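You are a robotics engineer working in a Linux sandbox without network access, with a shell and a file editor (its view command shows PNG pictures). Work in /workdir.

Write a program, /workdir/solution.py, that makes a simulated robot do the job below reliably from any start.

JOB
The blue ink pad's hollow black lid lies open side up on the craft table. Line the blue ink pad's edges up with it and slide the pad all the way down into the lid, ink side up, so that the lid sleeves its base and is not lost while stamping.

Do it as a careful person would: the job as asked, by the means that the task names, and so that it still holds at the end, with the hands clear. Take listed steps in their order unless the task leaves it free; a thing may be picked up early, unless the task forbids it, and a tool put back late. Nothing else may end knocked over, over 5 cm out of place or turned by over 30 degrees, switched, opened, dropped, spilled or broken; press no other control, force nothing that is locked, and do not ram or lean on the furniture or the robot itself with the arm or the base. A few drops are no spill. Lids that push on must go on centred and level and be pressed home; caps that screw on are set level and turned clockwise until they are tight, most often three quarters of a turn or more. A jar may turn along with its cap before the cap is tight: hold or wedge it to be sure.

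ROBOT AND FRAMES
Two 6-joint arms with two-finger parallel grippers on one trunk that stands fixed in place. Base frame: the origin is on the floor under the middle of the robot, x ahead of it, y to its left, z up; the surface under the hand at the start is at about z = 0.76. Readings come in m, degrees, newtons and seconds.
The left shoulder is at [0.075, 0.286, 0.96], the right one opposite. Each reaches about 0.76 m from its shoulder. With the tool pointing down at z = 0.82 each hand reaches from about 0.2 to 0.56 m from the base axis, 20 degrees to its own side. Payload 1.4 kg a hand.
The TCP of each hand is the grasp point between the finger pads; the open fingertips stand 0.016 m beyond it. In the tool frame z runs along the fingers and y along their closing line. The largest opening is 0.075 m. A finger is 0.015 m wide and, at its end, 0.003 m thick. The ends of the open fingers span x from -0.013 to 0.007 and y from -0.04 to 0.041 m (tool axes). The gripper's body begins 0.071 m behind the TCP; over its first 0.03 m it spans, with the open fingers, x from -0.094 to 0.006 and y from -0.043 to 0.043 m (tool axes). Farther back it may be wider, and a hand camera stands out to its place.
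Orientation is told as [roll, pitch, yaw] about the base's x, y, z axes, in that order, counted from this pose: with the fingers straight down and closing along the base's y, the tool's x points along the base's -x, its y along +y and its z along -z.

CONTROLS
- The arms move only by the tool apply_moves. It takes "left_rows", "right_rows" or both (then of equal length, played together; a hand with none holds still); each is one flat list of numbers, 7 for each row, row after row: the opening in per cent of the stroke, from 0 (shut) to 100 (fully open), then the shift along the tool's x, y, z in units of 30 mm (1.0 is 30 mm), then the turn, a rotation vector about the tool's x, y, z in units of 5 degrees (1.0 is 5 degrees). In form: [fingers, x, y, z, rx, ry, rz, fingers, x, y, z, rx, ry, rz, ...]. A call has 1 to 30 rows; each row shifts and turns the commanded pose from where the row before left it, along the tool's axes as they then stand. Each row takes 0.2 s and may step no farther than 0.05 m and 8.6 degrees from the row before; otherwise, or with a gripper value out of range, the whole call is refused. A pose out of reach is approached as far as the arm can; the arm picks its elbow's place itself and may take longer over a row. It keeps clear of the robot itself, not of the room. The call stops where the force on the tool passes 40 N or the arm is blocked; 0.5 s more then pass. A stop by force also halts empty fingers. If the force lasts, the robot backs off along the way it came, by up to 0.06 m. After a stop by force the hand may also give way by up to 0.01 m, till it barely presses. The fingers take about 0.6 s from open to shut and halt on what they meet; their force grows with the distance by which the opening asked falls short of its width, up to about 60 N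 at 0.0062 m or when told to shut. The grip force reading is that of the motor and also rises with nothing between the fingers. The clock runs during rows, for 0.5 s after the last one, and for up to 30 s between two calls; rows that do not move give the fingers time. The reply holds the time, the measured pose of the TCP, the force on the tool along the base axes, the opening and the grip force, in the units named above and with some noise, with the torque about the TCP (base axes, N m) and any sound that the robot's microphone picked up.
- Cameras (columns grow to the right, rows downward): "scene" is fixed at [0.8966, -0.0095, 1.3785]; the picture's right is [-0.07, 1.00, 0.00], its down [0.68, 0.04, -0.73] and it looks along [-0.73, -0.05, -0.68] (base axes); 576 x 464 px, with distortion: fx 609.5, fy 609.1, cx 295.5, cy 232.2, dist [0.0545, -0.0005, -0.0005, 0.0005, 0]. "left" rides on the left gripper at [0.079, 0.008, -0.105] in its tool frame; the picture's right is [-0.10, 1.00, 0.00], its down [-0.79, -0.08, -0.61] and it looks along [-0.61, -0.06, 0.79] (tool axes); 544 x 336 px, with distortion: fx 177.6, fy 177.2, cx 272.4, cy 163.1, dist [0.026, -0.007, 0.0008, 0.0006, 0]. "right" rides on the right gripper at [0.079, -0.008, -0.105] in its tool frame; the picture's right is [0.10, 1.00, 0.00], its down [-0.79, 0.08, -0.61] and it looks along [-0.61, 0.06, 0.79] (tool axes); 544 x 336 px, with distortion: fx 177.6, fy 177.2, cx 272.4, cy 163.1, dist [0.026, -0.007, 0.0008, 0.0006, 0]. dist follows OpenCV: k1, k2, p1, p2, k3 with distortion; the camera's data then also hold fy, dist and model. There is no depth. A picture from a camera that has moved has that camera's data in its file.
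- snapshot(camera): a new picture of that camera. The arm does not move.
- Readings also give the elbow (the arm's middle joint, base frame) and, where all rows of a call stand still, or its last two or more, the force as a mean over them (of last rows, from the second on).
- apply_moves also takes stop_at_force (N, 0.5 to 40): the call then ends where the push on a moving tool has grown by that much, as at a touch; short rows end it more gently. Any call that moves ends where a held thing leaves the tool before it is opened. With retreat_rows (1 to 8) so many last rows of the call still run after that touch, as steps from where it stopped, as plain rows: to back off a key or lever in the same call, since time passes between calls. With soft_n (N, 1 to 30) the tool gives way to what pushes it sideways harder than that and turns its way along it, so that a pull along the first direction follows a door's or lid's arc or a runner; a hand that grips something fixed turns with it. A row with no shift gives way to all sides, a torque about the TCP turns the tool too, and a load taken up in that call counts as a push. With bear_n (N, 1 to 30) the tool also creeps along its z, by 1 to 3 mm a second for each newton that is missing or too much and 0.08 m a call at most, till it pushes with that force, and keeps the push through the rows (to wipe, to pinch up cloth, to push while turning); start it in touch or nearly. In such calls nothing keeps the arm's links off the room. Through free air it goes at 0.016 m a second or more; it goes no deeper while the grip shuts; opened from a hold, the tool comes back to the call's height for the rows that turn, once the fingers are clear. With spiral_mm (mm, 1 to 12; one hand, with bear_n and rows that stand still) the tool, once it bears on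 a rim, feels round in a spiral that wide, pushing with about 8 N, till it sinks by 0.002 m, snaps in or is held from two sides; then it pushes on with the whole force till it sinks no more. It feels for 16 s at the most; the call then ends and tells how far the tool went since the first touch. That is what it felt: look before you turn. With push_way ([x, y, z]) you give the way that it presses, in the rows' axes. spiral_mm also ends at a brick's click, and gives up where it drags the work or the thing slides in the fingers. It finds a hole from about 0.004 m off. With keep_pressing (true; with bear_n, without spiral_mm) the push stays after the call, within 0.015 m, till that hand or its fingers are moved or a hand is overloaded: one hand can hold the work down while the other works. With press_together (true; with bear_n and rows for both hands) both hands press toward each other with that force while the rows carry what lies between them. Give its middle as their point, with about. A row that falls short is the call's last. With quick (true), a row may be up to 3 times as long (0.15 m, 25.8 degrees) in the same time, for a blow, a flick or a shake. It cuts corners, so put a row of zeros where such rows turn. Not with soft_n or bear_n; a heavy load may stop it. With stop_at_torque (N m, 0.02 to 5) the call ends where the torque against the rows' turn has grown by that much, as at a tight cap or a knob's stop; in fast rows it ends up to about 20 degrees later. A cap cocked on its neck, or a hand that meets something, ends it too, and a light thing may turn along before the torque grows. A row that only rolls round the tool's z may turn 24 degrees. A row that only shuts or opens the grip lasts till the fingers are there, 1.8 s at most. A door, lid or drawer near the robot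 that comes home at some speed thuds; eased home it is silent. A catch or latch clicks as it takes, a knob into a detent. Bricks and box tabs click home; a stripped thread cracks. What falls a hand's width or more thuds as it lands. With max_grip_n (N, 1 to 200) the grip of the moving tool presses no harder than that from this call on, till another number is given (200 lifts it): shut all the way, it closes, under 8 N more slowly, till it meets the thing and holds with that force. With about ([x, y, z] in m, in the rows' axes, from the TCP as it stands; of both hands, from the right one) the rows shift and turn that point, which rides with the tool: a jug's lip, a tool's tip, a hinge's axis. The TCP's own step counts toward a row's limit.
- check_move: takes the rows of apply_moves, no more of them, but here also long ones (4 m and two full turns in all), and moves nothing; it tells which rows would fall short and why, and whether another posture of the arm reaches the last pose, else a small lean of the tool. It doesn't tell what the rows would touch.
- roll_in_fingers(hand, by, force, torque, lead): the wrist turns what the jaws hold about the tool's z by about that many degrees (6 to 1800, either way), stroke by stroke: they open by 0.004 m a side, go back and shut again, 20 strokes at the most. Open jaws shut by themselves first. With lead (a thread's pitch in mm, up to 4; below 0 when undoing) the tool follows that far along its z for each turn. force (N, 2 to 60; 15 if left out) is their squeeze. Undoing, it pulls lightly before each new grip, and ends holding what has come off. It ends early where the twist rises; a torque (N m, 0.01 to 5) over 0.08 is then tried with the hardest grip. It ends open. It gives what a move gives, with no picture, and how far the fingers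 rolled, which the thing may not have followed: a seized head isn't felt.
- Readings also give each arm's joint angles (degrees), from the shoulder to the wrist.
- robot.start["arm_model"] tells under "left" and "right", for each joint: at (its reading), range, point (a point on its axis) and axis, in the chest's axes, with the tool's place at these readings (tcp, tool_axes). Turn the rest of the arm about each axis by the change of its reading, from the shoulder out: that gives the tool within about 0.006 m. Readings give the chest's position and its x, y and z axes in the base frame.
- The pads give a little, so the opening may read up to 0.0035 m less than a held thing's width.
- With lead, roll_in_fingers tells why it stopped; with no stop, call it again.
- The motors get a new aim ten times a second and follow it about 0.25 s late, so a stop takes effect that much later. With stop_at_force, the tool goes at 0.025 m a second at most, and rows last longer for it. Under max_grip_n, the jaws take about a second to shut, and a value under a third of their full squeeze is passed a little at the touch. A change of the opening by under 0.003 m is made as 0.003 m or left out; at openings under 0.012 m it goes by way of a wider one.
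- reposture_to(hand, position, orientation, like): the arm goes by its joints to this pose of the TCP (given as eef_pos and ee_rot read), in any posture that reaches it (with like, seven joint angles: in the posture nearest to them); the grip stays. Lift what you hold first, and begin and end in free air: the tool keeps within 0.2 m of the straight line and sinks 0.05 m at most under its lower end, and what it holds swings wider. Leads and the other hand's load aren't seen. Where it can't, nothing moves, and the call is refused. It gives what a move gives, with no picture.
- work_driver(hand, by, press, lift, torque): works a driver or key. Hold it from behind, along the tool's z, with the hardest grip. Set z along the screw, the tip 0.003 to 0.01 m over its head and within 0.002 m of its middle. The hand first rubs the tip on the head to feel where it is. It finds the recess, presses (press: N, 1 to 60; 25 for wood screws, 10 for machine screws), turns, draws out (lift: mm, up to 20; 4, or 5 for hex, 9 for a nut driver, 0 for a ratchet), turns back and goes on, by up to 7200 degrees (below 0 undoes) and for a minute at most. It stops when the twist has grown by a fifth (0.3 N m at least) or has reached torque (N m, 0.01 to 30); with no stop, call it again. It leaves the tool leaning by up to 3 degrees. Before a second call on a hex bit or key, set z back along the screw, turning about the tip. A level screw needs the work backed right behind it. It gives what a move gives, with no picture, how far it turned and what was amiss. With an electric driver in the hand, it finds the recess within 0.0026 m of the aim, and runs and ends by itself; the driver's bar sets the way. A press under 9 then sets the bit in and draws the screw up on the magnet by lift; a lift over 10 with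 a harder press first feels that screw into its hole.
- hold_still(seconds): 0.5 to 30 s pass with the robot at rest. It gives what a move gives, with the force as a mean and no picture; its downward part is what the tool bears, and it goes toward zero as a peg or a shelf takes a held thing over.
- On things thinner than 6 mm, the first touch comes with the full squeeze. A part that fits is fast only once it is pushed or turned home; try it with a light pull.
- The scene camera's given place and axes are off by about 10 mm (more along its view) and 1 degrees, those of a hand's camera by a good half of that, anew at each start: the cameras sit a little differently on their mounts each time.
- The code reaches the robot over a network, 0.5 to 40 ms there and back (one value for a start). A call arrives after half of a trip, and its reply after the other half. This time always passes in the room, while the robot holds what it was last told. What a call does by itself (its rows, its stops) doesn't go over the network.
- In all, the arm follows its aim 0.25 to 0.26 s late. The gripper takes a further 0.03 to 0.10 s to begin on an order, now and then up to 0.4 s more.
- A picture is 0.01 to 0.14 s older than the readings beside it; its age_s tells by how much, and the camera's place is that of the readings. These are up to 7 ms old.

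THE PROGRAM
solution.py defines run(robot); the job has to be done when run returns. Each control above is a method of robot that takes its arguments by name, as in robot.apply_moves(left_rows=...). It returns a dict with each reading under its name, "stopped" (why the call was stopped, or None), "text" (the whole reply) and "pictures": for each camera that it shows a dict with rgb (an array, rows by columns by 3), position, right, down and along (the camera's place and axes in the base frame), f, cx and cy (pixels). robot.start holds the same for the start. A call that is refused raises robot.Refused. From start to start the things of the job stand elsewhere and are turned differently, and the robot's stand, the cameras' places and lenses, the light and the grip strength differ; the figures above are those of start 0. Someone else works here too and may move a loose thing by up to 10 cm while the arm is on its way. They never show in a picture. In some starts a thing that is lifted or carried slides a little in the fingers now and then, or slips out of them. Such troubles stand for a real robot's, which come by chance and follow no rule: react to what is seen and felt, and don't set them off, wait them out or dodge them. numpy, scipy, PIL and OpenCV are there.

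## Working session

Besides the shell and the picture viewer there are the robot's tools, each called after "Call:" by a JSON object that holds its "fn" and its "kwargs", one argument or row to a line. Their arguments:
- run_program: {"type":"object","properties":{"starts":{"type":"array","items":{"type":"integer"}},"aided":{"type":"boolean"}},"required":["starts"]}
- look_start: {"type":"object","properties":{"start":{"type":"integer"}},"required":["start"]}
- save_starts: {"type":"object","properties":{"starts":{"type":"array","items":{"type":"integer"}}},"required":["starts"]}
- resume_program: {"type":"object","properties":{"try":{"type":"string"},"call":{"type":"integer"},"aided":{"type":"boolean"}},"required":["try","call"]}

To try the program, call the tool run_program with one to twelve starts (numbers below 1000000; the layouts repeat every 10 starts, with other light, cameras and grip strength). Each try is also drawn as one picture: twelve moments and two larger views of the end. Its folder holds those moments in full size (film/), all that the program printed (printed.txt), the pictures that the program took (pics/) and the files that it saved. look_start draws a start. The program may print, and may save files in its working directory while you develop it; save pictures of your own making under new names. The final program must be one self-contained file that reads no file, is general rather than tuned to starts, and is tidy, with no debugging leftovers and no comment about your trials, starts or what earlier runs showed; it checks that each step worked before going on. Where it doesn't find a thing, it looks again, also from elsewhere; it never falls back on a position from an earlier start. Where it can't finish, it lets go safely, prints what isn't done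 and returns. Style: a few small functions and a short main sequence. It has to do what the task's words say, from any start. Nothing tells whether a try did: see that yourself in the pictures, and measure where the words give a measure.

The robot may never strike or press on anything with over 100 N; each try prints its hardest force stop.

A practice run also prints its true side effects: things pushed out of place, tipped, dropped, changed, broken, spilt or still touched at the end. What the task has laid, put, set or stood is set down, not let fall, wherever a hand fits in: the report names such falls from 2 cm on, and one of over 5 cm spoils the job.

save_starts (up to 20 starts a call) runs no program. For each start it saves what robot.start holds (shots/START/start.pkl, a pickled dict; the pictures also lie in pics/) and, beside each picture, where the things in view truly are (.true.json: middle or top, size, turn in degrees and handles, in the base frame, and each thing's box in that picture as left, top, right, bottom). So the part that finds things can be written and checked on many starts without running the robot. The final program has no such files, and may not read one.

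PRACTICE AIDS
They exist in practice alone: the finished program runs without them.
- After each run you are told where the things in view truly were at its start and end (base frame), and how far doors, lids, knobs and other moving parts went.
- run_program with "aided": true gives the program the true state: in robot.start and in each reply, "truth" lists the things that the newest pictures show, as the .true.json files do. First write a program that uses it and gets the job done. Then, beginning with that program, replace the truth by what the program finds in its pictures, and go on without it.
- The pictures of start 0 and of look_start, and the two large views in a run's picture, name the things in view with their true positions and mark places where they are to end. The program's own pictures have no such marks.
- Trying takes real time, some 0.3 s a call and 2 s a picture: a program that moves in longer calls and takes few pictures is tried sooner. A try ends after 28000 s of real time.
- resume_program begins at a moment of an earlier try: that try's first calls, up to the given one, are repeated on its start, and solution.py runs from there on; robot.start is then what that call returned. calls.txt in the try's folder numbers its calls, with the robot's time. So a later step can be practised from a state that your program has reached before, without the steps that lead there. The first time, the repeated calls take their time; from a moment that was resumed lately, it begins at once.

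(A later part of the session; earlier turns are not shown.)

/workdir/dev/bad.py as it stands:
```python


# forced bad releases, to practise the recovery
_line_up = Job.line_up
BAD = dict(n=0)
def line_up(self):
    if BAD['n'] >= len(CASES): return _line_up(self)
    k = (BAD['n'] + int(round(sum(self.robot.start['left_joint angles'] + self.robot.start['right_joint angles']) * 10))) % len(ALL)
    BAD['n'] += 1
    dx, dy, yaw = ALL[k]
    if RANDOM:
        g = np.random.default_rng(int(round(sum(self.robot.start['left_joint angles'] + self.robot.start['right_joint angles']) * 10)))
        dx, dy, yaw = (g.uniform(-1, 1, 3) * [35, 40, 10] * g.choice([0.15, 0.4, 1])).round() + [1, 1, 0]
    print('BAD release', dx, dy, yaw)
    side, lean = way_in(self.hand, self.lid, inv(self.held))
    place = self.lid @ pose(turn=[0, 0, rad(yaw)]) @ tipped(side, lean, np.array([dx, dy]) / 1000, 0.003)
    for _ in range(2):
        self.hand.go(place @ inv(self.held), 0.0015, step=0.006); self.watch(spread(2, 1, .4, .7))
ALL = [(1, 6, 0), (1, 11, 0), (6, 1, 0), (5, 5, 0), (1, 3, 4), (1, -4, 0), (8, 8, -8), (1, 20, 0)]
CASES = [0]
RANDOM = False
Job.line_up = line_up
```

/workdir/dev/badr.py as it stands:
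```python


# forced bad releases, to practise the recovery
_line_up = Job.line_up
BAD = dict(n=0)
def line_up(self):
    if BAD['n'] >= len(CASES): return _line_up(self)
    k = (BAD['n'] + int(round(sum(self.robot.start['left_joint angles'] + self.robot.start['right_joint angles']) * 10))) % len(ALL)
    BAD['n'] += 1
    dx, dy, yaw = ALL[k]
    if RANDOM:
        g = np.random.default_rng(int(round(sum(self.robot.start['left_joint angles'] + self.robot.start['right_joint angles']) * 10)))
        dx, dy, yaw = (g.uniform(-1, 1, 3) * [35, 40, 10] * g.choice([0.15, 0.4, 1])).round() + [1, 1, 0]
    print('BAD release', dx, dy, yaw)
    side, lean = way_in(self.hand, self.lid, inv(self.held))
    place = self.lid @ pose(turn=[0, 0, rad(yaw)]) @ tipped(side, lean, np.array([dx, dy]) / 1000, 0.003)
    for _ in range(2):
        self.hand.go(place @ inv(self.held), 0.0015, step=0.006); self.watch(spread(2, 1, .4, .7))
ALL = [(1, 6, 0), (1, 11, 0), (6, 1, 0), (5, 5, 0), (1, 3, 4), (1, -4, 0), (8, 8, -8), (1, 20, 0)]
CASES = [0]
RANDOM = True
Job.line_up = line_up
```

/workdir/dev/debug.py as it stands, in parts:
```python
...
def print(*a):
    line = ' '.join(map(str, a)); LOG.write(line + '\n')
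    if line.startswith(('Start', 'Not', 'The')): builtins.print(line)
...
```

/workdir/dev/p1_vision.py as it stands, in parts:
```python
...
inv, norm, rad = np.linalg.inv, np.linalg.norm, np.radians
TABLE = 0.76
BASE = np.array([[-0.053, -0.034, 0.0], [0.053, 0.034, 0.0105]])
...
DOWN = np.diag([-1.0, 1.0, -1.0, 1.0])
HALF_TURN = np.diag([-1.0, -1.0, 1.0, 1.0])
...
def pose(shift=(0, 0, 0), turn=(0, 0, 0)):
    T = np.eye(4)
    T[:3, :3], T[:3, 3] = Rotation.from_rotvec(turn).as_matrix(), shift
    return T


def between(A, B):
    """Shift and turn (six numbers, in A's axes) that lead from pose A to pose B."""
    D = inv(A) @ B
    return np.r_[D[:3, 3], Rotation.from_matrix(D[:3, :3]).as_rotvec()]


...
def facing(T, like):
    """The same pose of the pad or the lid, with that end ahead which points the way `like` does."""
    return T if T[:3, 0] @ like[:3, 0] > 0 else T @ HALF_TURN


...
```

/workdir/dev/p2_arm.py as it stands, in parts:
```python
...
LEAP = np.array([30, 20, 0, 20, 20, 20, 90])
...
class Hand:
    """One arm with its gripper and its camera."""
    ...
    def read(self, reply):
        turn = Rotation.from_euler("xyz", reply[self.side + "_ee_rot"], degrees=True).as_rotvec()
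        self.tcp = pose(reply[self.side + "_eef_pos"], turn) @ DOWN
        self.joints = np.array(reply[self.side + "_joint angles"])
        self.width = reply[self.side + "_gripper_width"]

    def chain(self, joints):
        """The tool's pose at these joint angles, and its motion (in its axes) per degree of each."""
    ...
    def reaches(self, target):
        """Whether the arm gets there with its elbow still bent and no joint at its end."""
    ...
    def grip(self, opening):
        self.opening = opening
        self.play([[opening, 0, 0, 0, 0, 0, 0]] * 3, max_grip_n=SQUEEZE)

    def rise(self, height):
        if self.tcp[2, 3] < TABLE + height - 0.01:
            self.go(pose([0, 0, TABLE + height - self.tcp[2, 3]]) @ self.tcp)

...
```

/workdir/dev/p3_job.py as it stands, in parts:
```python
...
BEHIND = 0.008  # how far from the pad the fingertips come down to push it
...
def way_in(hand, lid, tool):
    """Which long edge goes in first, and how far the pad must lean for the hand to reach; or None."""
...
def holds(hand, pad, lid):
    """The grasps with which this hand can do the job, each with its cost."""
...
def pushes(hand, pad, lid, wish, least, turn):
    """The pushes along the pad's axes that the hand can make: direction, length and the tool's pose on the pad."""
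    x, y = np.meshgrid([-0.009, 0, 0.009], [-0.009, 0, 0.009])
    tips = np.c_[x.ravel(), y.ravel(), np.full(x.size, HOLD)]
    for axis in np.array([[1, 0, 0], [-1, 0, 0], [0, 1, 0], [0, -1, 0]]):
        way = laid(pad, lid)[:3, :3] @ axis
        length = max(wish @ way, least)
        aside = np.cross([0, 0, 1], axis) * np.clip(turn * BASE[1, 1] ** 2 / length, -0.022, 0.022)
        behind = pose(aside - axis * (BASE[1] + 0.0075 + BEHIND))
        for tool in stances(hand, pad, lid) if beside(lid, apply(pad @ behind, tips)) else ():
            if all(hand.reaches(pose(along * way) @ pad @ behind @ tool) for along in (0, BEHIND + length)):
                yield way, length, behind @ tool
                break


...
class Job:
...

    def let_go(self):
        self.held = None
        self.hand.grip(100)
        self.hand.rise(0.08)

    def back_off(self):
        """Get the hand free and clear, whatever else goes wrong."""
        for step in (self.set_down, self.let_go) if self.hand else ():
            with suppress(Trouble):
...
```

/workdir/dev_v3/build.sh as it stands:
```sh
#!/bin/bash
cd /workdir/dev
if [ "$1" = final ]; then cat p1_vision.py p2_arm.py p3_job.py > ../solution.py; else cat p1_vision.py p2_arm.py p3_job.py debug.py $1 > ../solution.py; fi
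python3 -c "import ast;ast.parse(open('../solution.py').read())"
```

```bash
cd /workdir; cat > dev/t11.py <<'E'
import pickle
for f in ('p1_vision','p2_arm','p3_job'): exec(open(f'/workdir/dev/{f}.py').read())
np.set_printoptions(suppress=True,precision=3)
class R: start=pickle.load(open('shots/9/start.pkl','rb'))
h=Hand(R,'left')
def P(a,b): return pose(np.array(a)/1000,rad(b))
def ik(h,target):
    joints = np.array([0.0, 50, 0, 70, 60, 90, 0])
    for _ in range(12):
        T, J = h.chain(joints); error = between(T, target)
        if norm(error)<1e-3: return joints
        joints = joints + np.clip(np.linalg.lstsq(J, error, rcond=1e-6)[0], -LEAP, LEAP)
pad=P([629.5,155.5,775.5],[-2.6,-1.7,73.6]);lid=P([631.8,157,765.2],[-1.9,-1.1,74.9])
for way,length,tool in pushes(h,pad,lid,np.array([.002,.002,-.01]),.003,rad(-1.2)):
    print(way,length,(pad@tool)[:3,3],(pad@tool)[:3,2],ik(h,pad@tool))
    for z in (.035,.02,.011,.004): print('  ',(pad@pose([0,0,z])@tool)[:3,3],ik(h,pad@pose([0,0,z])@tool))
print(h.model)
E
python3 dev/t11.py; diff <(cat dev/p1_vision.py dev/p2_arm.py dev/p3_job.py dev/debug.py dev/bad.py) runs/018_start49/solution.py; cat runs/018_start49/pics/164_left.json
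```

```text
[ 0.282  0.959 -0.004] 0.003 [0.611 0.09  0.797] [ 0.435 -0.131 -0.891] [21.15  69.695  0.    38.617 44.724 91.96   4.335]
   [0.609 0.09  0.832] [21.147 68.71   0.    32.6   51.725 91.963  4.332]
   [0.61  0.09  0.817] [21.151 68.547  0.    36.358 48.131 91.96   4.337]
   [0.61  0.09  0.808] [21.151 69.006  0.    37.488 46.542 91.96   4.336]
   [0.611 0.09  0.801] [21.15  69.429  0.    38.237 45.37  91.96   4.335]
[-0.282 -0.959  0.004] 0.003 [0.634 0.226 0.796] [ 0.435 -0.131 -0.891] [ 6.729 65.636  0.    46.863 40.83  85.43  -8.532]
   [0.632 0.226 0.831] [ 6.686 63.44   0.    43.162 46.731 85.411 -8.571]
   [0.633 0.226 0.816] [ 6.704 64.228  0.    45.044 44.059 85.419 -8.554]
   [0.633 0.226 0.807] [ 6.715 64.814  0.    45.954 42.562 85.424 -8.545]
   [0.634 0.226 0.8  ] [ 6.724 65.325  0.    46.557 41.448 85.428 -8.537]
[-0.959  0.282 -0.035] 0.003 [0.67  0.152 0.799] [ 0.577 -0.173 -0.798] [13.267 69.828  0.    41.682 31.511 87.94  -2.37 ]
   [0.668 0.153 0.834] [13.245 67.467  0.    38.386 37.168 87.927 -2.386]
   [0.669 0.153 0.819] [13.255 68.318  0.    40.112 34.59  87.933 -2.379]
   [0.669 0.152 0.81 ] [13.26  68.948  0.    40.915 33.157 87.936 -2.375]
   [0.67  0.152 0.803] [13.265 69.495  0.    41.43  32.096 87.939 -2.372]
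[ 0.959 -0.282  0.035] 0.003 [0.575 0.163 0.795] [ 0.28  -0.086 -0.956] [14.804 63.35   0.    49.778 49.854 89.324 -1.459]
   [0.573 0.164 0.83 ] [14.786 61.159  0.    46.018 55.804 89.319 -1.476]
   [0.574 0.164 0.815] [14.794 61.955  0.    47.901 53.125 89.321 -1.469]
   [0.575 0.163 0.806] [14.798 62.539  0.    48.83  51.613 89.322 -1.464]
   [0.575 0.163 0.799] [14.802 63.043  0.    49.456 50.482 89.323 -1.461]
{'at': array([24.14,  3.67,  0.  , 94.44, 81.63, 90.27, 23.96]), 'range': array([[-148.,  173.],
       [ -88.,  118.],
       [   0.,    0.],
       [   2.,  175.],
       [ -88.,   88.],
       [   2.,  178.],
       [-118.,  118.]]), 'point': array([[ 0.06 ,  0.3  , -0.041],
       [ 0.078,  0.292,  0.   ],
       [ 0.078,  0.292,  0.   ],
       [ 0.094,  0.285,  0.264],
       [ 0.323,  0.182,  0.288],
       [ 0.359,  0.166,  0.214],
       [ 0.323,  0.182,  0.179]]), 'axis': array([[ 0.   ,  0.   , -1.   ],
       [ 0.409,  0.913,  0.   ],
       [ 0.   ,  0.   ,  0.   ],
       [ 0.409,  0.913,  0.   ],
       [ 0.409,  0.913,  0.   ],
       [ 0.913, -0.409,  0.004],
       [-0.006, -0.003,  1.   ]]), 'slides': array([0., 0., 0., 0., 0., 0., 0.]), 'tcp': array([0.28 , 0.183, 0.048]), 'tool_axes': array([[-1.   ,  0.003, -0.006],
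       [ 0.003,  1.   ,  0.003],
       [ 0.006,  0.003, -1.   ]])}cat: runs/018_start49/pics/164_left.json: No such file or directory
```

```bash
cd /workdir; python3 - <<'E'
p='dev/p3_job.py';s=open(p).read()
s=s.replace("""            if all(hand.reaches(pose(along * way) @ pad @ behind @ tool) for along in (0, BEHIND + length)):
""","""            if all(hand.reaches(pose(d) @ pad @ behind @ tool) for d in ([0, 0, 0.04], (BEHIND + length) * way)):
""")
s=s.replace("""    def let_go(self):
        self.held = None
        self.hand.grip(100)
""","""    def let_go(self):
        \"\"\"Open the fingers and lift them clear; empty ones are lifted first.\"\"\"
        self.held = None
        if self.hand.width < BASE[1, 1]:
            with suppress(Trouble):
                self.hand.rise(0.06)
        self.hand.grip(100)
""")
open(p,'w').write(s)
E
python3 dev/ov.py 018_start38 113,116,120,131 2>&1 | tail -3; dev/build.sh badr.py
```

```text
(no output)
```

View /workdir/v.png

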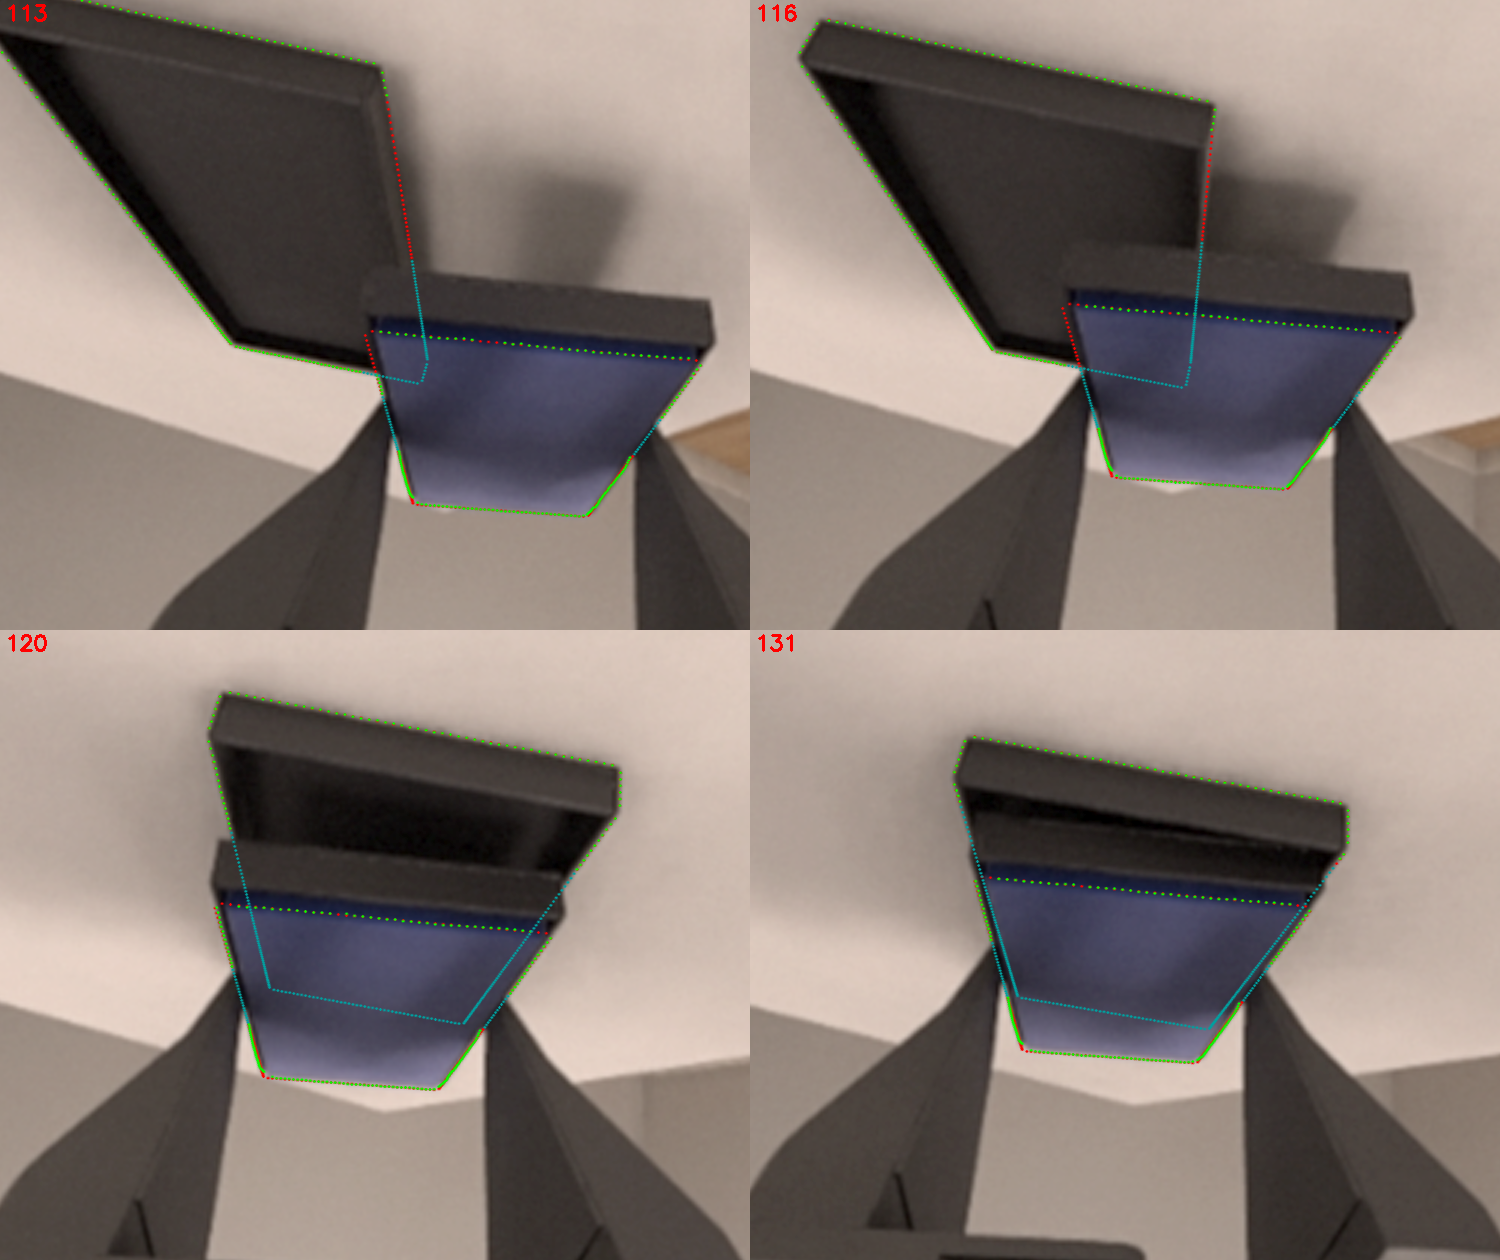

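```bash
cd /workdir; cat > dev/t12.py <<'E'
import pickle
for f in ('p1_vision','p2_arm','p3_job'): exec(open(f'/workdir/dev/{f}.py').read())
np.set_printoptions(suppress=True,precision=3)
for s,l in ((0,(.53,-.021)),(1,(.566,-.057)),(8,(.566,-.057)),(2,(.53,.12)),(3,(.53,.05)),(5,(.495,.085)),(9,(.636,.156))):
    class R: start=pickle.load(open(f'shots/{s}/start.pkl','rb'))
    lid=pose([*l,TABLE],[0,0,rad(75)]);pad=pose([l[0]-.12,l[1]-.092,TABLE],[0,0,rad(45)])
    for name,pd in (('table',pad),('onlid',lid@pose([0,0.004,0.008]))):
        out=[]
        for side in('left','right'):
            h=Hand(R,side)
            for k,e in enumerate((pd,pd@HALF_TURN)):
                for c,_,p,tool in holds(h,e,lid):
                    t=round(np.degrees(between(DOWN,tool)[4])); w=way_in(h,facing(lid,p),tool)
                    out.append((side[0],k,t,round(np.degrees(w[1]),1)))
        a=min(out,key=lambda o:o[3]+.15*abs(o[2]));b=min(out,key=lambda o:o[3]+.7*np.degrees(rad(o[2])**2))
        print(s,name,a,b,[o for o in out if o[0]==b[0]])
E
python3 dev/t12.py
```

```text
0 table ('r', 0, -10, np.float64(6.5)) ('r', 0, -10, np.float64(6.5)) [('r', 0, -30, np.float64(6.5)), ('r', 0, -20, np.float64(6.5)), ('r', 0, -10, np.float64(6.5)), ('r', 0, 0, np.float64(18.5)), ('r', 0, 10, np.float64(34.5))]
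0 onlid ('r', 0, -20, np.float64(6.5)) ('r', 0, -20, np.float64(6.5)) [('r', 0, -30, np.float64(6.5)), ('r', 0, -20, np.float64(6.5))]
1 table ('r', 0, -20, np.float64(6.5)) ('r', 0, -20, np.float64(6.5)) [('r', 0, -30, np.float64(6.5)), ('r', 0, -20, np.float64(6.5)), ('r', 0, -10, np.float64(10.5)), ('r', 0, 0, np.float64(20.5)), ('r', 0, 10, np.float64(34.5))]
1 onlid ('r', 0, -30, np.float64(6.5)) ('r', 0, -30, np.float64(6.5)) [('r', 0, -30, np.float64(6.5))]
8 table ('r', 0, -20, np.float64(6.5)) ('r', 0, -20, np.float64(6.5)) [('r', 0, -30, np.float64(6.5)), ('r', 0, -20, np.float64(6.5)), ('r', 0, -10, np.float64(10.5)), ('r', 0, 0, np.float64(20.5)), ('r', 0, 10, np.float64(34.5))]
8 onlid ('r', 0, -30, np.float64(6.5)) ('r', 0, -30, np.float64(6.5)) [('r', 0, -30, np.float64(6.5))]
2 table ('l', 0, 0, np.float64(6.5)) ('l', 0, 0, np.float64(6.5)) [('l', 0, -30, np.float64(6.5)), ('l', 0, -20, np.float64(6.5)), ('l', 0, -10, np.float64(6.5)), ('l', 0, 0, np.float64(6.5)), ('l', 0, 10, np.float64(6.5)), ('l', 0, 20, np.float64(6.5)), ('l', 0, 30, np.float64(6.5)), ('l', 1, -30, np.float64(6.5)), ('l', 1, -20, np.float64(6.5)), ('l', 1, -10, np.float64(6.5)), ('l', 1, 0, np.float64(6.5)), ('l', 1, 10, np.float64(6.5)), ('l', 1, 20, np.float64(6.5)), ('l', 1, 30, np.float64(6.5))]
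2 onlid ('l', 0, 0, np.float64(6.5)) ('l', 0, 0, np.float64(6.5)) [('l', 0, -20, np.float64(6.5)), ('l', 0, -10, np.float64(6.5)), ('l', 0, 0, np.float64(6.5)), ('l', 0, 10, np.float64(6.5)), ('l', 0, 20, np.float64(6.5)), ('l', 0, 30, np.float64(6.5)), ('l', 1, -30, np.float64(6.5)), ('l', 1, -20, np.float64(6.5)), ('l', 1, -10, np.float64(6.5)), ('l', 1, 0, np.float64(6.5))]
3 table ('l', 0, 0, np.float64(6.5)) ('l', 0, 0, np.float64(6.5)) [('l', 0, -20, np.float64(8.5)), ('l', 0, -10, np.float64(6.5)), ('l', 0, 0, np.float64(6.5)), ('l', 0, 10, np.float64(6.5)), ('l', 0, 20, np.float64(6.5)), ('l', 0, 30, np.float64(6.5)), ('l', 1, -30, np.float64(6.5)), ('l', 1, -20, np.float64(6.5)), ('l', 1, -10, np.float64(6.5)), ('l', 1, 0, np.float64(6.5)), ('l', 1, 10, np.float64(10.5)), ('l', 1, 20, np.float64(14.5)), ('l', 1, 30, np.float64(20.5))]
3 onlid ('l', 0, 20, np.float64(6.5)) ('l', 0, 20, np.float64(6.5)) [('l', 0, 20, np.float64(6.5)), ('l', 0, 30, np.float64(6.5))]
5 table ('l', 0, 0, np.float64(6.5)) ('l', 0, 0, np.float64(6.5)) [('l', 0, -30, np.float64(6.5)), ('l', 0, -20, np.float64(6.5)), ('l', 0, -10, np.float64(6.5)), ('l', 0, 0, np.float64(6.5)), ('l', 0, 10, np.float64(6.5)), ('l', 0, 20, np.float64(6.5)), ('l', 0, 30, np.float64(6.5)), ('l', 1, -30, np.float64(6.5)), ('l', 1, -20, np.float64(6.5)), ('l', 1, -10, np.float64(6.5)), ('l', 1, 0, np.float64(6.5)), ('l', 1, 10, np.float64(6.5)), ('l', 1, 20, np.float64(6.5)), ('l', 1, 30, np.float64(6.5))]
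5 onlid ('l', 0, 0, np.float64(6.5)) ('l', 0, 0, np.float64(6.5)) [('l', 0, -30, np.float64(6.5)), ('l', 0, -20, np.float64(6.5)), ('l', 0, -10, np.float64(6.5)), ('l', 0, 0, np.float64(6.5)), ('l', 0, 10, np.float64(6.5)), ('l', 0, 20, np.float64(6.5)), ('l', 0, 30, np.float64(6.5)), ('l', 1, -30, np.float64(6.5)), ('l', 1, -20, np.float64(6.5)), ('l', 1, -10, np.float64(6.5)), ('l', 1, 0, np.float64(6.5)), ('l', 1, 10, np.float64(6.5))]
9 table ('l', 1, 0, np.float64(18.5)) ('l', 1, 0, np.float64(18.5)) [('l', 0, -30, np.float64(18.5)), ('l', 0, -20, np.float64(18.5)), ('l', 0, -10, np.float64(18.5)), ('l', 1, 0, np.float64(18.5)), ('l', 1, 10, np.float64(18.5)), ('l', 1, 20, np.float64(20.5)), ('l', 1, 30, np.float64(24.5))]Traceback (most recent call last):
  File "/workdir/dev/t12.py", line 15, in <module>
    a=min(out,key=lambda o:o[3]+.15*abs(o[2]));b=min(out,key=lambda o:o[3]+.7*np.degrees(rad(o[2])**2))
ValueError: min() iterable argument is empty
```

Call:
{"fn": "run_program", "kwargs": {
  "starts": [49,89,41,33,40,35],
  "aided": true
}}

```text
start 49: the program ran to its end; ended at 119 s after 99 calls; force stops 0; side effects: none; picture: runs/019_start49/film.png
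truly, at the start (base frame, m): ink pad middle [0.516, 0.064, 0.767], turned -135.0 degrees; ink pad lid middle [0.636, 0.156, 0.765], turned -105.0 degrees; bottom-edge tape strip middle [0.466, -0.353, 0.764], turned -121.0 degrees; fine paint brush middle [0.598, -0.211, 0.763], turned -41.0 degrees; mixing flap middle [0.28, -0.452, 0.771], turned to 180.0 degrees (shut 0.0, open 180.0); thin paint brush middle [0.606, -0.231, 0.764], turned -38.0 degrees
truly, at the end (base frame, m): ink pad middle [0.623, 0.166, 0.768], turned -106.0 degrees; ink pad lid middle [0.623, 0.166, 0.765], turned -106.0 degrees; mixing flap middle [0.28, -0.452, 0.771], turned to 180.0 degrees (shut 0.0, open 180.0); dark violet paint pan middle [0.329, -0.476, 0.766], turned -146.0 degrees; crimson paint pan middle [0.346, -0.464, 0.766], turned -146.0 degrees; orange pan of yellow paint middle [0.313, -0.486, 0.766], turned -146.0 degrees; pink paint pan middle [0.295, -0.499, 0.766], turned -146.0 degrees; dark indigo paint pan middle [0.281, -0.508, 0.766], turned -146.0 degrees; watercolour tin middle [0.317, -0.505, 0.766], turned -146.0 degrees; brown paint pan middle [0.267, -0.517, 0.766], turned -146.0 degrees; ochre paint pan middle [0.348, -0.505, 0.766], turned -146.0 degrees; teal paint pan middle [0.365, -0.494, 0.766], turned -146.0 degrees; blue paint pan middle [0.334, -0.515, 0.766], turned -146.0 degrees; olive pan of lemon paint middle [0.319, -0.525, 0.766], turned -146.0 degrees; red paint pan middle [0.305, -0.534, 0.766], turned -146.0 degrees; dark green paint pan middle [0.288, -0.545, 0.766], turned -146.0 degrees
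truly, parts that move: mixing flap turns from 0 (shut) to 180 (open) degrees: 180 at the start, 180 to 180 on the way, 180 at the end
Starting over: the pad is not where it was.
The pad is seated in its lid.

start 89: the program ran to its end; ended at 171 s after 175 calls; force stops 0; side effects: none; picture: runs/019_start89/film.png
truly, at the start (base frame, m): ink pad middle [0.516, 0.064, 0.767], turned -135.0 degrees; ink pad lid middle [0.636, 0.156, 0.765], turned -105.0 degrees; fine paint brush middle [0.598, -0.211, 0.763], turned -41.0 degrees; bottom-edge tape strip middle [0.466, -0.353, 0.764], turned -121.0 degrees; thin paint brush middle [0.606, -0.231, 0.764], turned -38.0 degrees; thick paint brush middle [0.6, -0.251, 0.766], turned -30.0 degrees; medium paint brush middle [0.626, -0.224, 0.765], turned -45.0 degrees; mixing flap middle [0.281, -0.452, 0.771], turned to 180.0 degrees (shut 0.0, open 180.0)
truly, at the end (base frame, m): ink pad middle [0.637, 0.157, 0.768], turned -106.0 degrees; ink pad lid middle [0.637, 0.156, 0.765], turned -105.0 degrees; mixing flap middle [0.281, -0.452, 0.771], turned to 180.0 degrees (shut 0.0, open 180.0); dark violet paint pan middle [0.329, -0.476, 0.766], turned -146.0 degrees; crimson paint pan middle [0.346, -0.464, 0.766], turned -146.0 degrees; orange pan of yellow paint middle [0.313, -0.486, 0.766], turned -146.0 degrees; pink paint pan middle [0.295, -0.499, 0.766], turned -146.0 degrees; dark indigo paint pan middle [0.281, -0.508, 0.766], turned -146.0 degrees; watercolour tin middle [0.317, -0.505, 0.766], turned -146.0 degrees; brown paint pan middle [0.268, -0.517, 0.766], turned -146.0 degrees; ochre paint pan middle [0.349, -0.505, 0.766], turned -146.0 degrees; teal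 paint pan middle [0.365, -0.494, 0.766], turned -146.0 degrees; blue paint pan middle [0.334, -0.515, 0.766], turned -146.0 degrees; olive pan of lemon paint middle [0.319, -0.525, 0.766], turned -146.0 degrees; red paint pan middle [0.305, -0.534, 0.766], turned -146.0 degrees; dark green paint pan middle [0.289, -0.545, 0.766], turned -146.0 degrees
truly, parts that move: mixing flap turns from 0 (shut) to 180 (open) degrees: 180 at the start, 180 to 180 on the way, 180 at the end
The pad is seated in its lid.

start 41: the program ran to its end; ended at 219 s after 247 calls; force stops 0; side effects: none; picture: runs/019_start41/film.png
truly, at the start (base frame, m): ink pad middle [0.445, -0.148, 0.767], turned -135.0 degrees; ink pad lid middle [0.566, -0.057, 0.765], turned -105.0 degrees; fine paint brush middle [0.527, -0.423, 0.763], turned -41.0 degrees; thin paint brush middle [0.535, -0.443, 0.764], turned -38.0 degrees; medium paint brush middle [0.555, -0.436, 0.765], turned -45.0 degrees; thick paint brush middle [0.529, -0.463, 0.766], turned -30.0 degrees; narrow brush towel middle [0.558, -0.448, 0.76], its own corners [[0.503, -0.34, 0.76], [0.448, -0.397, 0.76], [0.613, -0.556, 0.762], [0.668, -0.498, 0.761]], 100% lying open; practice card middle [0.636, -0.297, 0.76], turned -131.0 degrees; bottom-edge tape strip middle [0.396, -0.565, 0.764], turned -121.0 degrees; left-edge tape strip middle [0.484, -0.556, 0.764], turned 149.0 degrees; white wax crayon middle [0.453, -0.588, 0.768], turned 48.0 degrees; watercolour card middle [0.455, -0.602, 0.764], turned -121.0 degrees; large craft mat middle [0.446, -0.605, 0.761], turned -133.0 degrees; small craft mat middle [0.456, -0.603, 0.762], turned -121.0 degrees; flat greeting card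 middle [0.721, -0.184, 0.76], turned -138.0 degrees; right-edge tape strip middle [0.427, -0.649, 0.764], turned 149.0 degrees
truly, at the end (base frame, m): ink pad middle [0.556, -0.05, 0.768], turned -110.0 degrees; ink pad lid middle [0.556, -0.05, 0.765], turned -110.0 degrees; bottom-edge tape strip middle [0.396, -0.565, 0.764], turned -121.0 degrees; fine paint brush middle [0.527, -0.423, 0.763], turned -41.0 degrees; white wax crayon middle [0.453, -0.588, 0.768], turned 48.0 degrees; left-edge tape strip middle [0.484, -0.556, 0.764], turned 149.0 degrees; thin paint brush middle [0.535, -0.443, 0.764], turned -38.0 degrees; thick paint brush middle [0.529, -0.463, 0.766], turned -30.0 degrees; large craft mat middle [0.446, -0.605, 0.761], turned -133.0 degrees; watercolour card middle [0.455, -0.602, 0.764], turned -121.0 degrees; small craft mat middle [0.456, -0.603, 0.762], turned -121.0 degrees; mixing flap middle [0.21, -0.664, 0.771], turned to 180.0 degrees (shut 0.0, open 180.0); medium paint brush middle [0.555, -0.436, 0.765], turned -45.0 degrees; crimson paint pan middle [0.276, -0.676, 0.766], turned -146.0 degrees; narrow brush towel middle [0.558, -0.448, 0.76], its own corners [[0.503, -0.34, 0.76], [0.448, -0.397, 0.76], [0.613, -0.556, 0.762], [0.668, -0.498, 0.761]], 100% lying open; right-edge tape strip middle [0.427, -0.649, 0.764], turned 149.0 degrees
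truly, parts that move: mixing flap turns from 0 (shut) to 180 (open) degrees: 180 at the start, 180 to 180 on the way, 180 at the end
Starting over: the pad is not where it was.
The pad is seated in its lid.

start 33: the program ran to its end; ended at 646 s after 674 calls; force stops 0; side effects: blue pad lid was pushed out of place; picture: runs/019_start33/film.png
truly, at the start (base frame, m): ink pad middle [0.41, -0.042, 0.767], turned -135.0 degrees; ink pad lid middle [0.53, 0.05, 0.765], turned -105.0 degrees; fine paint brush middle [0.492, -0.317, 0.763], turned -41.0 degrees; thin paint brush middle [0.5, -0.337, 0.764], turned -38.0 degrees; medium paint brush middle [0.52, -0.33, 0.765], turned -45.0 degrees; thick paint brush middle [0.494, -0.357, 0.766], turned -30.0 degrees; practice card middle [0.601, -0.191, 0.76], turned -131.0 degrees; narrow brush towel middle [0.523, -0.342, 0.76], its own corners [[0.468, -0.234, 0.76], [0.413, -0.291, 0.76], [0.578, -0.45, 0.762], [0.633, -0.392, 0.761]], 100% lying open
truly, at the end (base frame, m): ink pad middle [0.41, -0.042, 0.767], turned -135.0 degrees; ink pad lid middle [0.362, 0.01, 0.765], turned -135.0 degrees; bottom-edge tape strip middle [0.36, -0.459, 0.764], turned -121.0 degrees; white wax crayon middle [0.418, -0.482, 0.768], turned 48.0 degrees; large craft mat middle [0.41, -0.499, 0.761], turned -133.0 degrees; watercolour card middle [0.419, -0.496, 0.764], turned -121.0 degrees; crimson paint pan middle [0.24, -0.57, 0.766], turned -146.0 degrees; small craft mat middle [0.421, -0.497, 0.762], turned -121.0 degrees; left-edge tape strip middle [0.449, -0.45, 0.764], turned 149.0 degrees; right-edge tape strip middle [0.392, -0.543, 0.764], turned 149.0 degrees; mixing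 flap middle [0.175, -0.558, 0.771], turned to 180.0 degrees (shut 0.0, open 180.0); dark violet paint pan middle [0.223, -0.582, 0.766], turned -146.0 degrees; teal paint pan middle [0.259, -0.6, 0.766], turned -146.0 degrees; orange pan of yellow paint middle [0.207, -0.592, 0.766], turned -146.0 degrees; ochre paint pan middle [0.242, -0.611, 0.766], turned -146.0 degrees; thick paint brush middle [0.494, -0.357, 0.766], turned -30.0 degrees
truly, parts that move: mixing flap turns from 0 (shut) to 180 (open) degrees: 180 at the start, 180 to 180 on the way, 180 at the end
Starting over: the lid is not to be seen.
Starting over: the pad is not where it was.
Not done: the pad is not seated in its lid.

start 40: the program ran to its end; ended at 263 s after 290 calls; force stops 0; side effects: none; picture: runs/019_start40/film.png
truly, at the start (base frame, m): ink pad middle [0.41, -0.113, 0.767], turned -135.0 degrees; ink pad lid middle [0.53, -0.021, 0.765], turned -105.0 degrees; fine paint brush middle [0.492, -0.388, 0.763], turned -41.0 degrees; thin paint brush middle [0.5, -0.408, 0.764], turned -38.0 degrees; practice card middle [0.601, -0.262, 0.76], turned -131.0 degrees; medium paint brush middle [0.52, -0.401, 0.765], turned -45.0 degrees; thick paint brush middle [0.494, -0.427, 0.766], turned -30.0 degrees; narrow brush towel middle [0.523, -0.412, 0.76], its own corners [[0.468, -0.304, 0.76], [0.413, -0.362, 0.76], [0.578, -0.52, 0.762], [0.633, -0.463, 0.761]], 100% lying open; bottom-edge tape strip middle [0.36, -0.53, 0.764], turned -121.0 degrees; left-edge tape strip middle [0.449, -0.521, 0.764], turned 149.0 degrees; flat greeting card middle [0.686, -0.148, 0.76], turned -138.0 degrees; white wax crayon middle [0.418, -0.552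, 0.768], turned 48.0 degrees; watercolour card middle [0.419, -0.566, 0.764], turned -121.0 degrees; small craft mat middle [0.421, -0.568, 0.762], turned -121.0 degrees; large craft mat middle [0.41, -0.57, 0.761], turned -133.0 degrees; sketching pencil middle [0.679, -0.424, 0.763], turned -53.0 degrees
truly, at the end (base frame, m): ink pad middle [0.514, -0.034, 0.768], turned -109.0 degrees; ink pad lid middle [0.515, -0.033, 0.765], turned -109.0 degrees; bottom-edge tape strip middle [0.36, -0.53, 0.764], turned -121.0 degrees; white wax crayon middle [0.418, -0.552, 0.768], turned 48.0 degrees; left-edge tape strip middle [0.449, -0.521, 0.764], turned 149.0 degrees; fine paint brush middle [0.492, -0.388, 0.763], turned -41.0 degrees; large craft mat middle [0.41, -0.57, 0.761], turned -133.0 degrees; watercolour card middle [0.419, -0.566, 0.764], turned -121.0 degrees; small craft mat middle [0.421, -0.568, 0.762], turned -121.0 degrees; thick paint brush middle [0.494, -0.427, 0.766], turned -30.0 degrees; thin paint brush middle [0.5, -0.408, 0.764], turned -38.0 degrees; medium paint brush middle [0.52, -0.401, 0.765], turned -45.0 degrees; right-edge tape strip middle [0.392, -0.614, 0.764], turned 149.0 degrees; crimson paint pan middle [0.24, -0.641, 0.766], turned -146.0 degrees; mixing flap middle [0.174, -0.629, 0.771], turned to 180.0 degrees (shut 0.0, open 180.0); narrow brush towel middle [0.523, -0.412, 0.76], its own corners [[0.468, -0.304, 0.76], [0.413, -0.362, 0.76], [0.578, -0.52, 0.762], [0.633, -0.463, 0.761]], 100% lying open
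truly, parts that move: mixing flap turns from 0 (shut) to 180 (open) degrees: 180 at the start, 180 to 180 on the way, 180 at the end
Starting over: the pad is not where it was.
Starting over: the right arm was stopped: stopped in row 17 (right hand): the held thing left the tool; the commanded pose is now the measured one.
Starting over: the right arm was stopped: stopped in row 4 (right hand): the held thing left the tool; the commanded pose is now the measured one.
Starting over: the right arm was stopped: stopped in row 10 (right hand): the held thing left the tool; the commanded pose is now the measured one.
Starting over: the pad slipped out of the fingers.
Starting over: the pad slipped out of the fingers.
The pad is seated in its lid.

start 35: the program ran to its end; ended at 99 s after 105 calls; force stops 0; side effects: none; picture: runs/019_start35/film.png
truly, at the start (base frame, m): ink pad middle [0.375, -0.007, 0.767], turned -135.0 degrees; ink pad lid middle [0.495, 0.085, 0.765], turned -105.0 degrees; fine paint brush middle [0.457, -0.282, 0.763], turned -41.0 degrees; thin paint brush middle [0.465, -0.302, 0.764], turned -38.0 degrees; medium paint brush middle [0.484, -0.295, 0.765], turned -45.0 degrees; thick paint brush middle [0.458, -0.321, 0.766], turned -30.0 degrees; practice card middle [0.566, -0.156, 0.76], turned -131.0 degrees; narrow brush towel middle [0.488, -0.306, 0.76], its own corners [[0.433, -0.198, 0.76], [0.378, -0.256, 0.76], [0.543, -0.414, 0.762], [0.598, -0.357, 0.761]], 100% lying open; bottom-edge tape strip middle [0.325, -0.424, 0.764], turned -121.0 degrees; left-edge tape strip middle [0.414, -0.415, 0.764], turned 149.0 degrees; white wax crayon middle [0.382, -0.446, 0.768], turned 48.0 degrees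; flat greeting card middle [0.651, -0.042, 0.76], turned -138.0 degrees; watercolour card middle [0.384, -0.46, 0.764], turned -121.0 degrees; small craft mat middle [0.385, -0.462, 0.762], turned -121.0 degrees; large craft mat middle [0.375, -0.464, 0.761], turned -133.0 degrees; sketching pencil middle [0.643, -0.318, 0.763], turned -53.0 degrees
truly, at the end (base frame, m): ink pad middle [0.492, 0.084, 0.768], turned -106.0 degrees; ink pad lid middle [0.492, 0.085, 0.765], turned -106.0 degrees; bottom-edge tape strip middle [0.325, -0.424, 0.764], turned -121.0 degrees; white wax crayon middle [0.382, -0.446, 0.768], turned 48.0 degrees; large craft mat middle [0.375, -0.464, 0.761], turned -133.0 degrees; watercolour card middle [0.384, -0.46, 0.764], turned -121.0 degrees; small craft mat middle [0.385, -0.462, 0.762], turned -121.0 degrees; right-edge tape strip middle [0.357, -0.508, 0.764], turned 149.0 degrees; left-edge tape strip middle [0.414, -0.415, 0.764], turned 149.0 degrees; crimson paint pan middle [0.205, -0.535, 0.766], turned -146.0 degrees; teal paint pan middle [0.223, -0.564, 0.766], turned -146.0 degrees; ochre paint pan middle [0.207, -0.575, 0.766], turned -146.0 degrees; top-edge tape strip middle [0.443, -0.496, 0.764], turned -121.0 degrees; thick paint brush middle [0.458, -0.321, 0.766], turned -30.0 degrees; watercolour tin middle [0.175, -0.576, 0.766], turned -146.0 degrees; thin paint brush middle [0.465, -0.302, 0.764], turned -38.0 degrees
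Starting over: the pad is not where it was.
The pad is seated in its lid.
```

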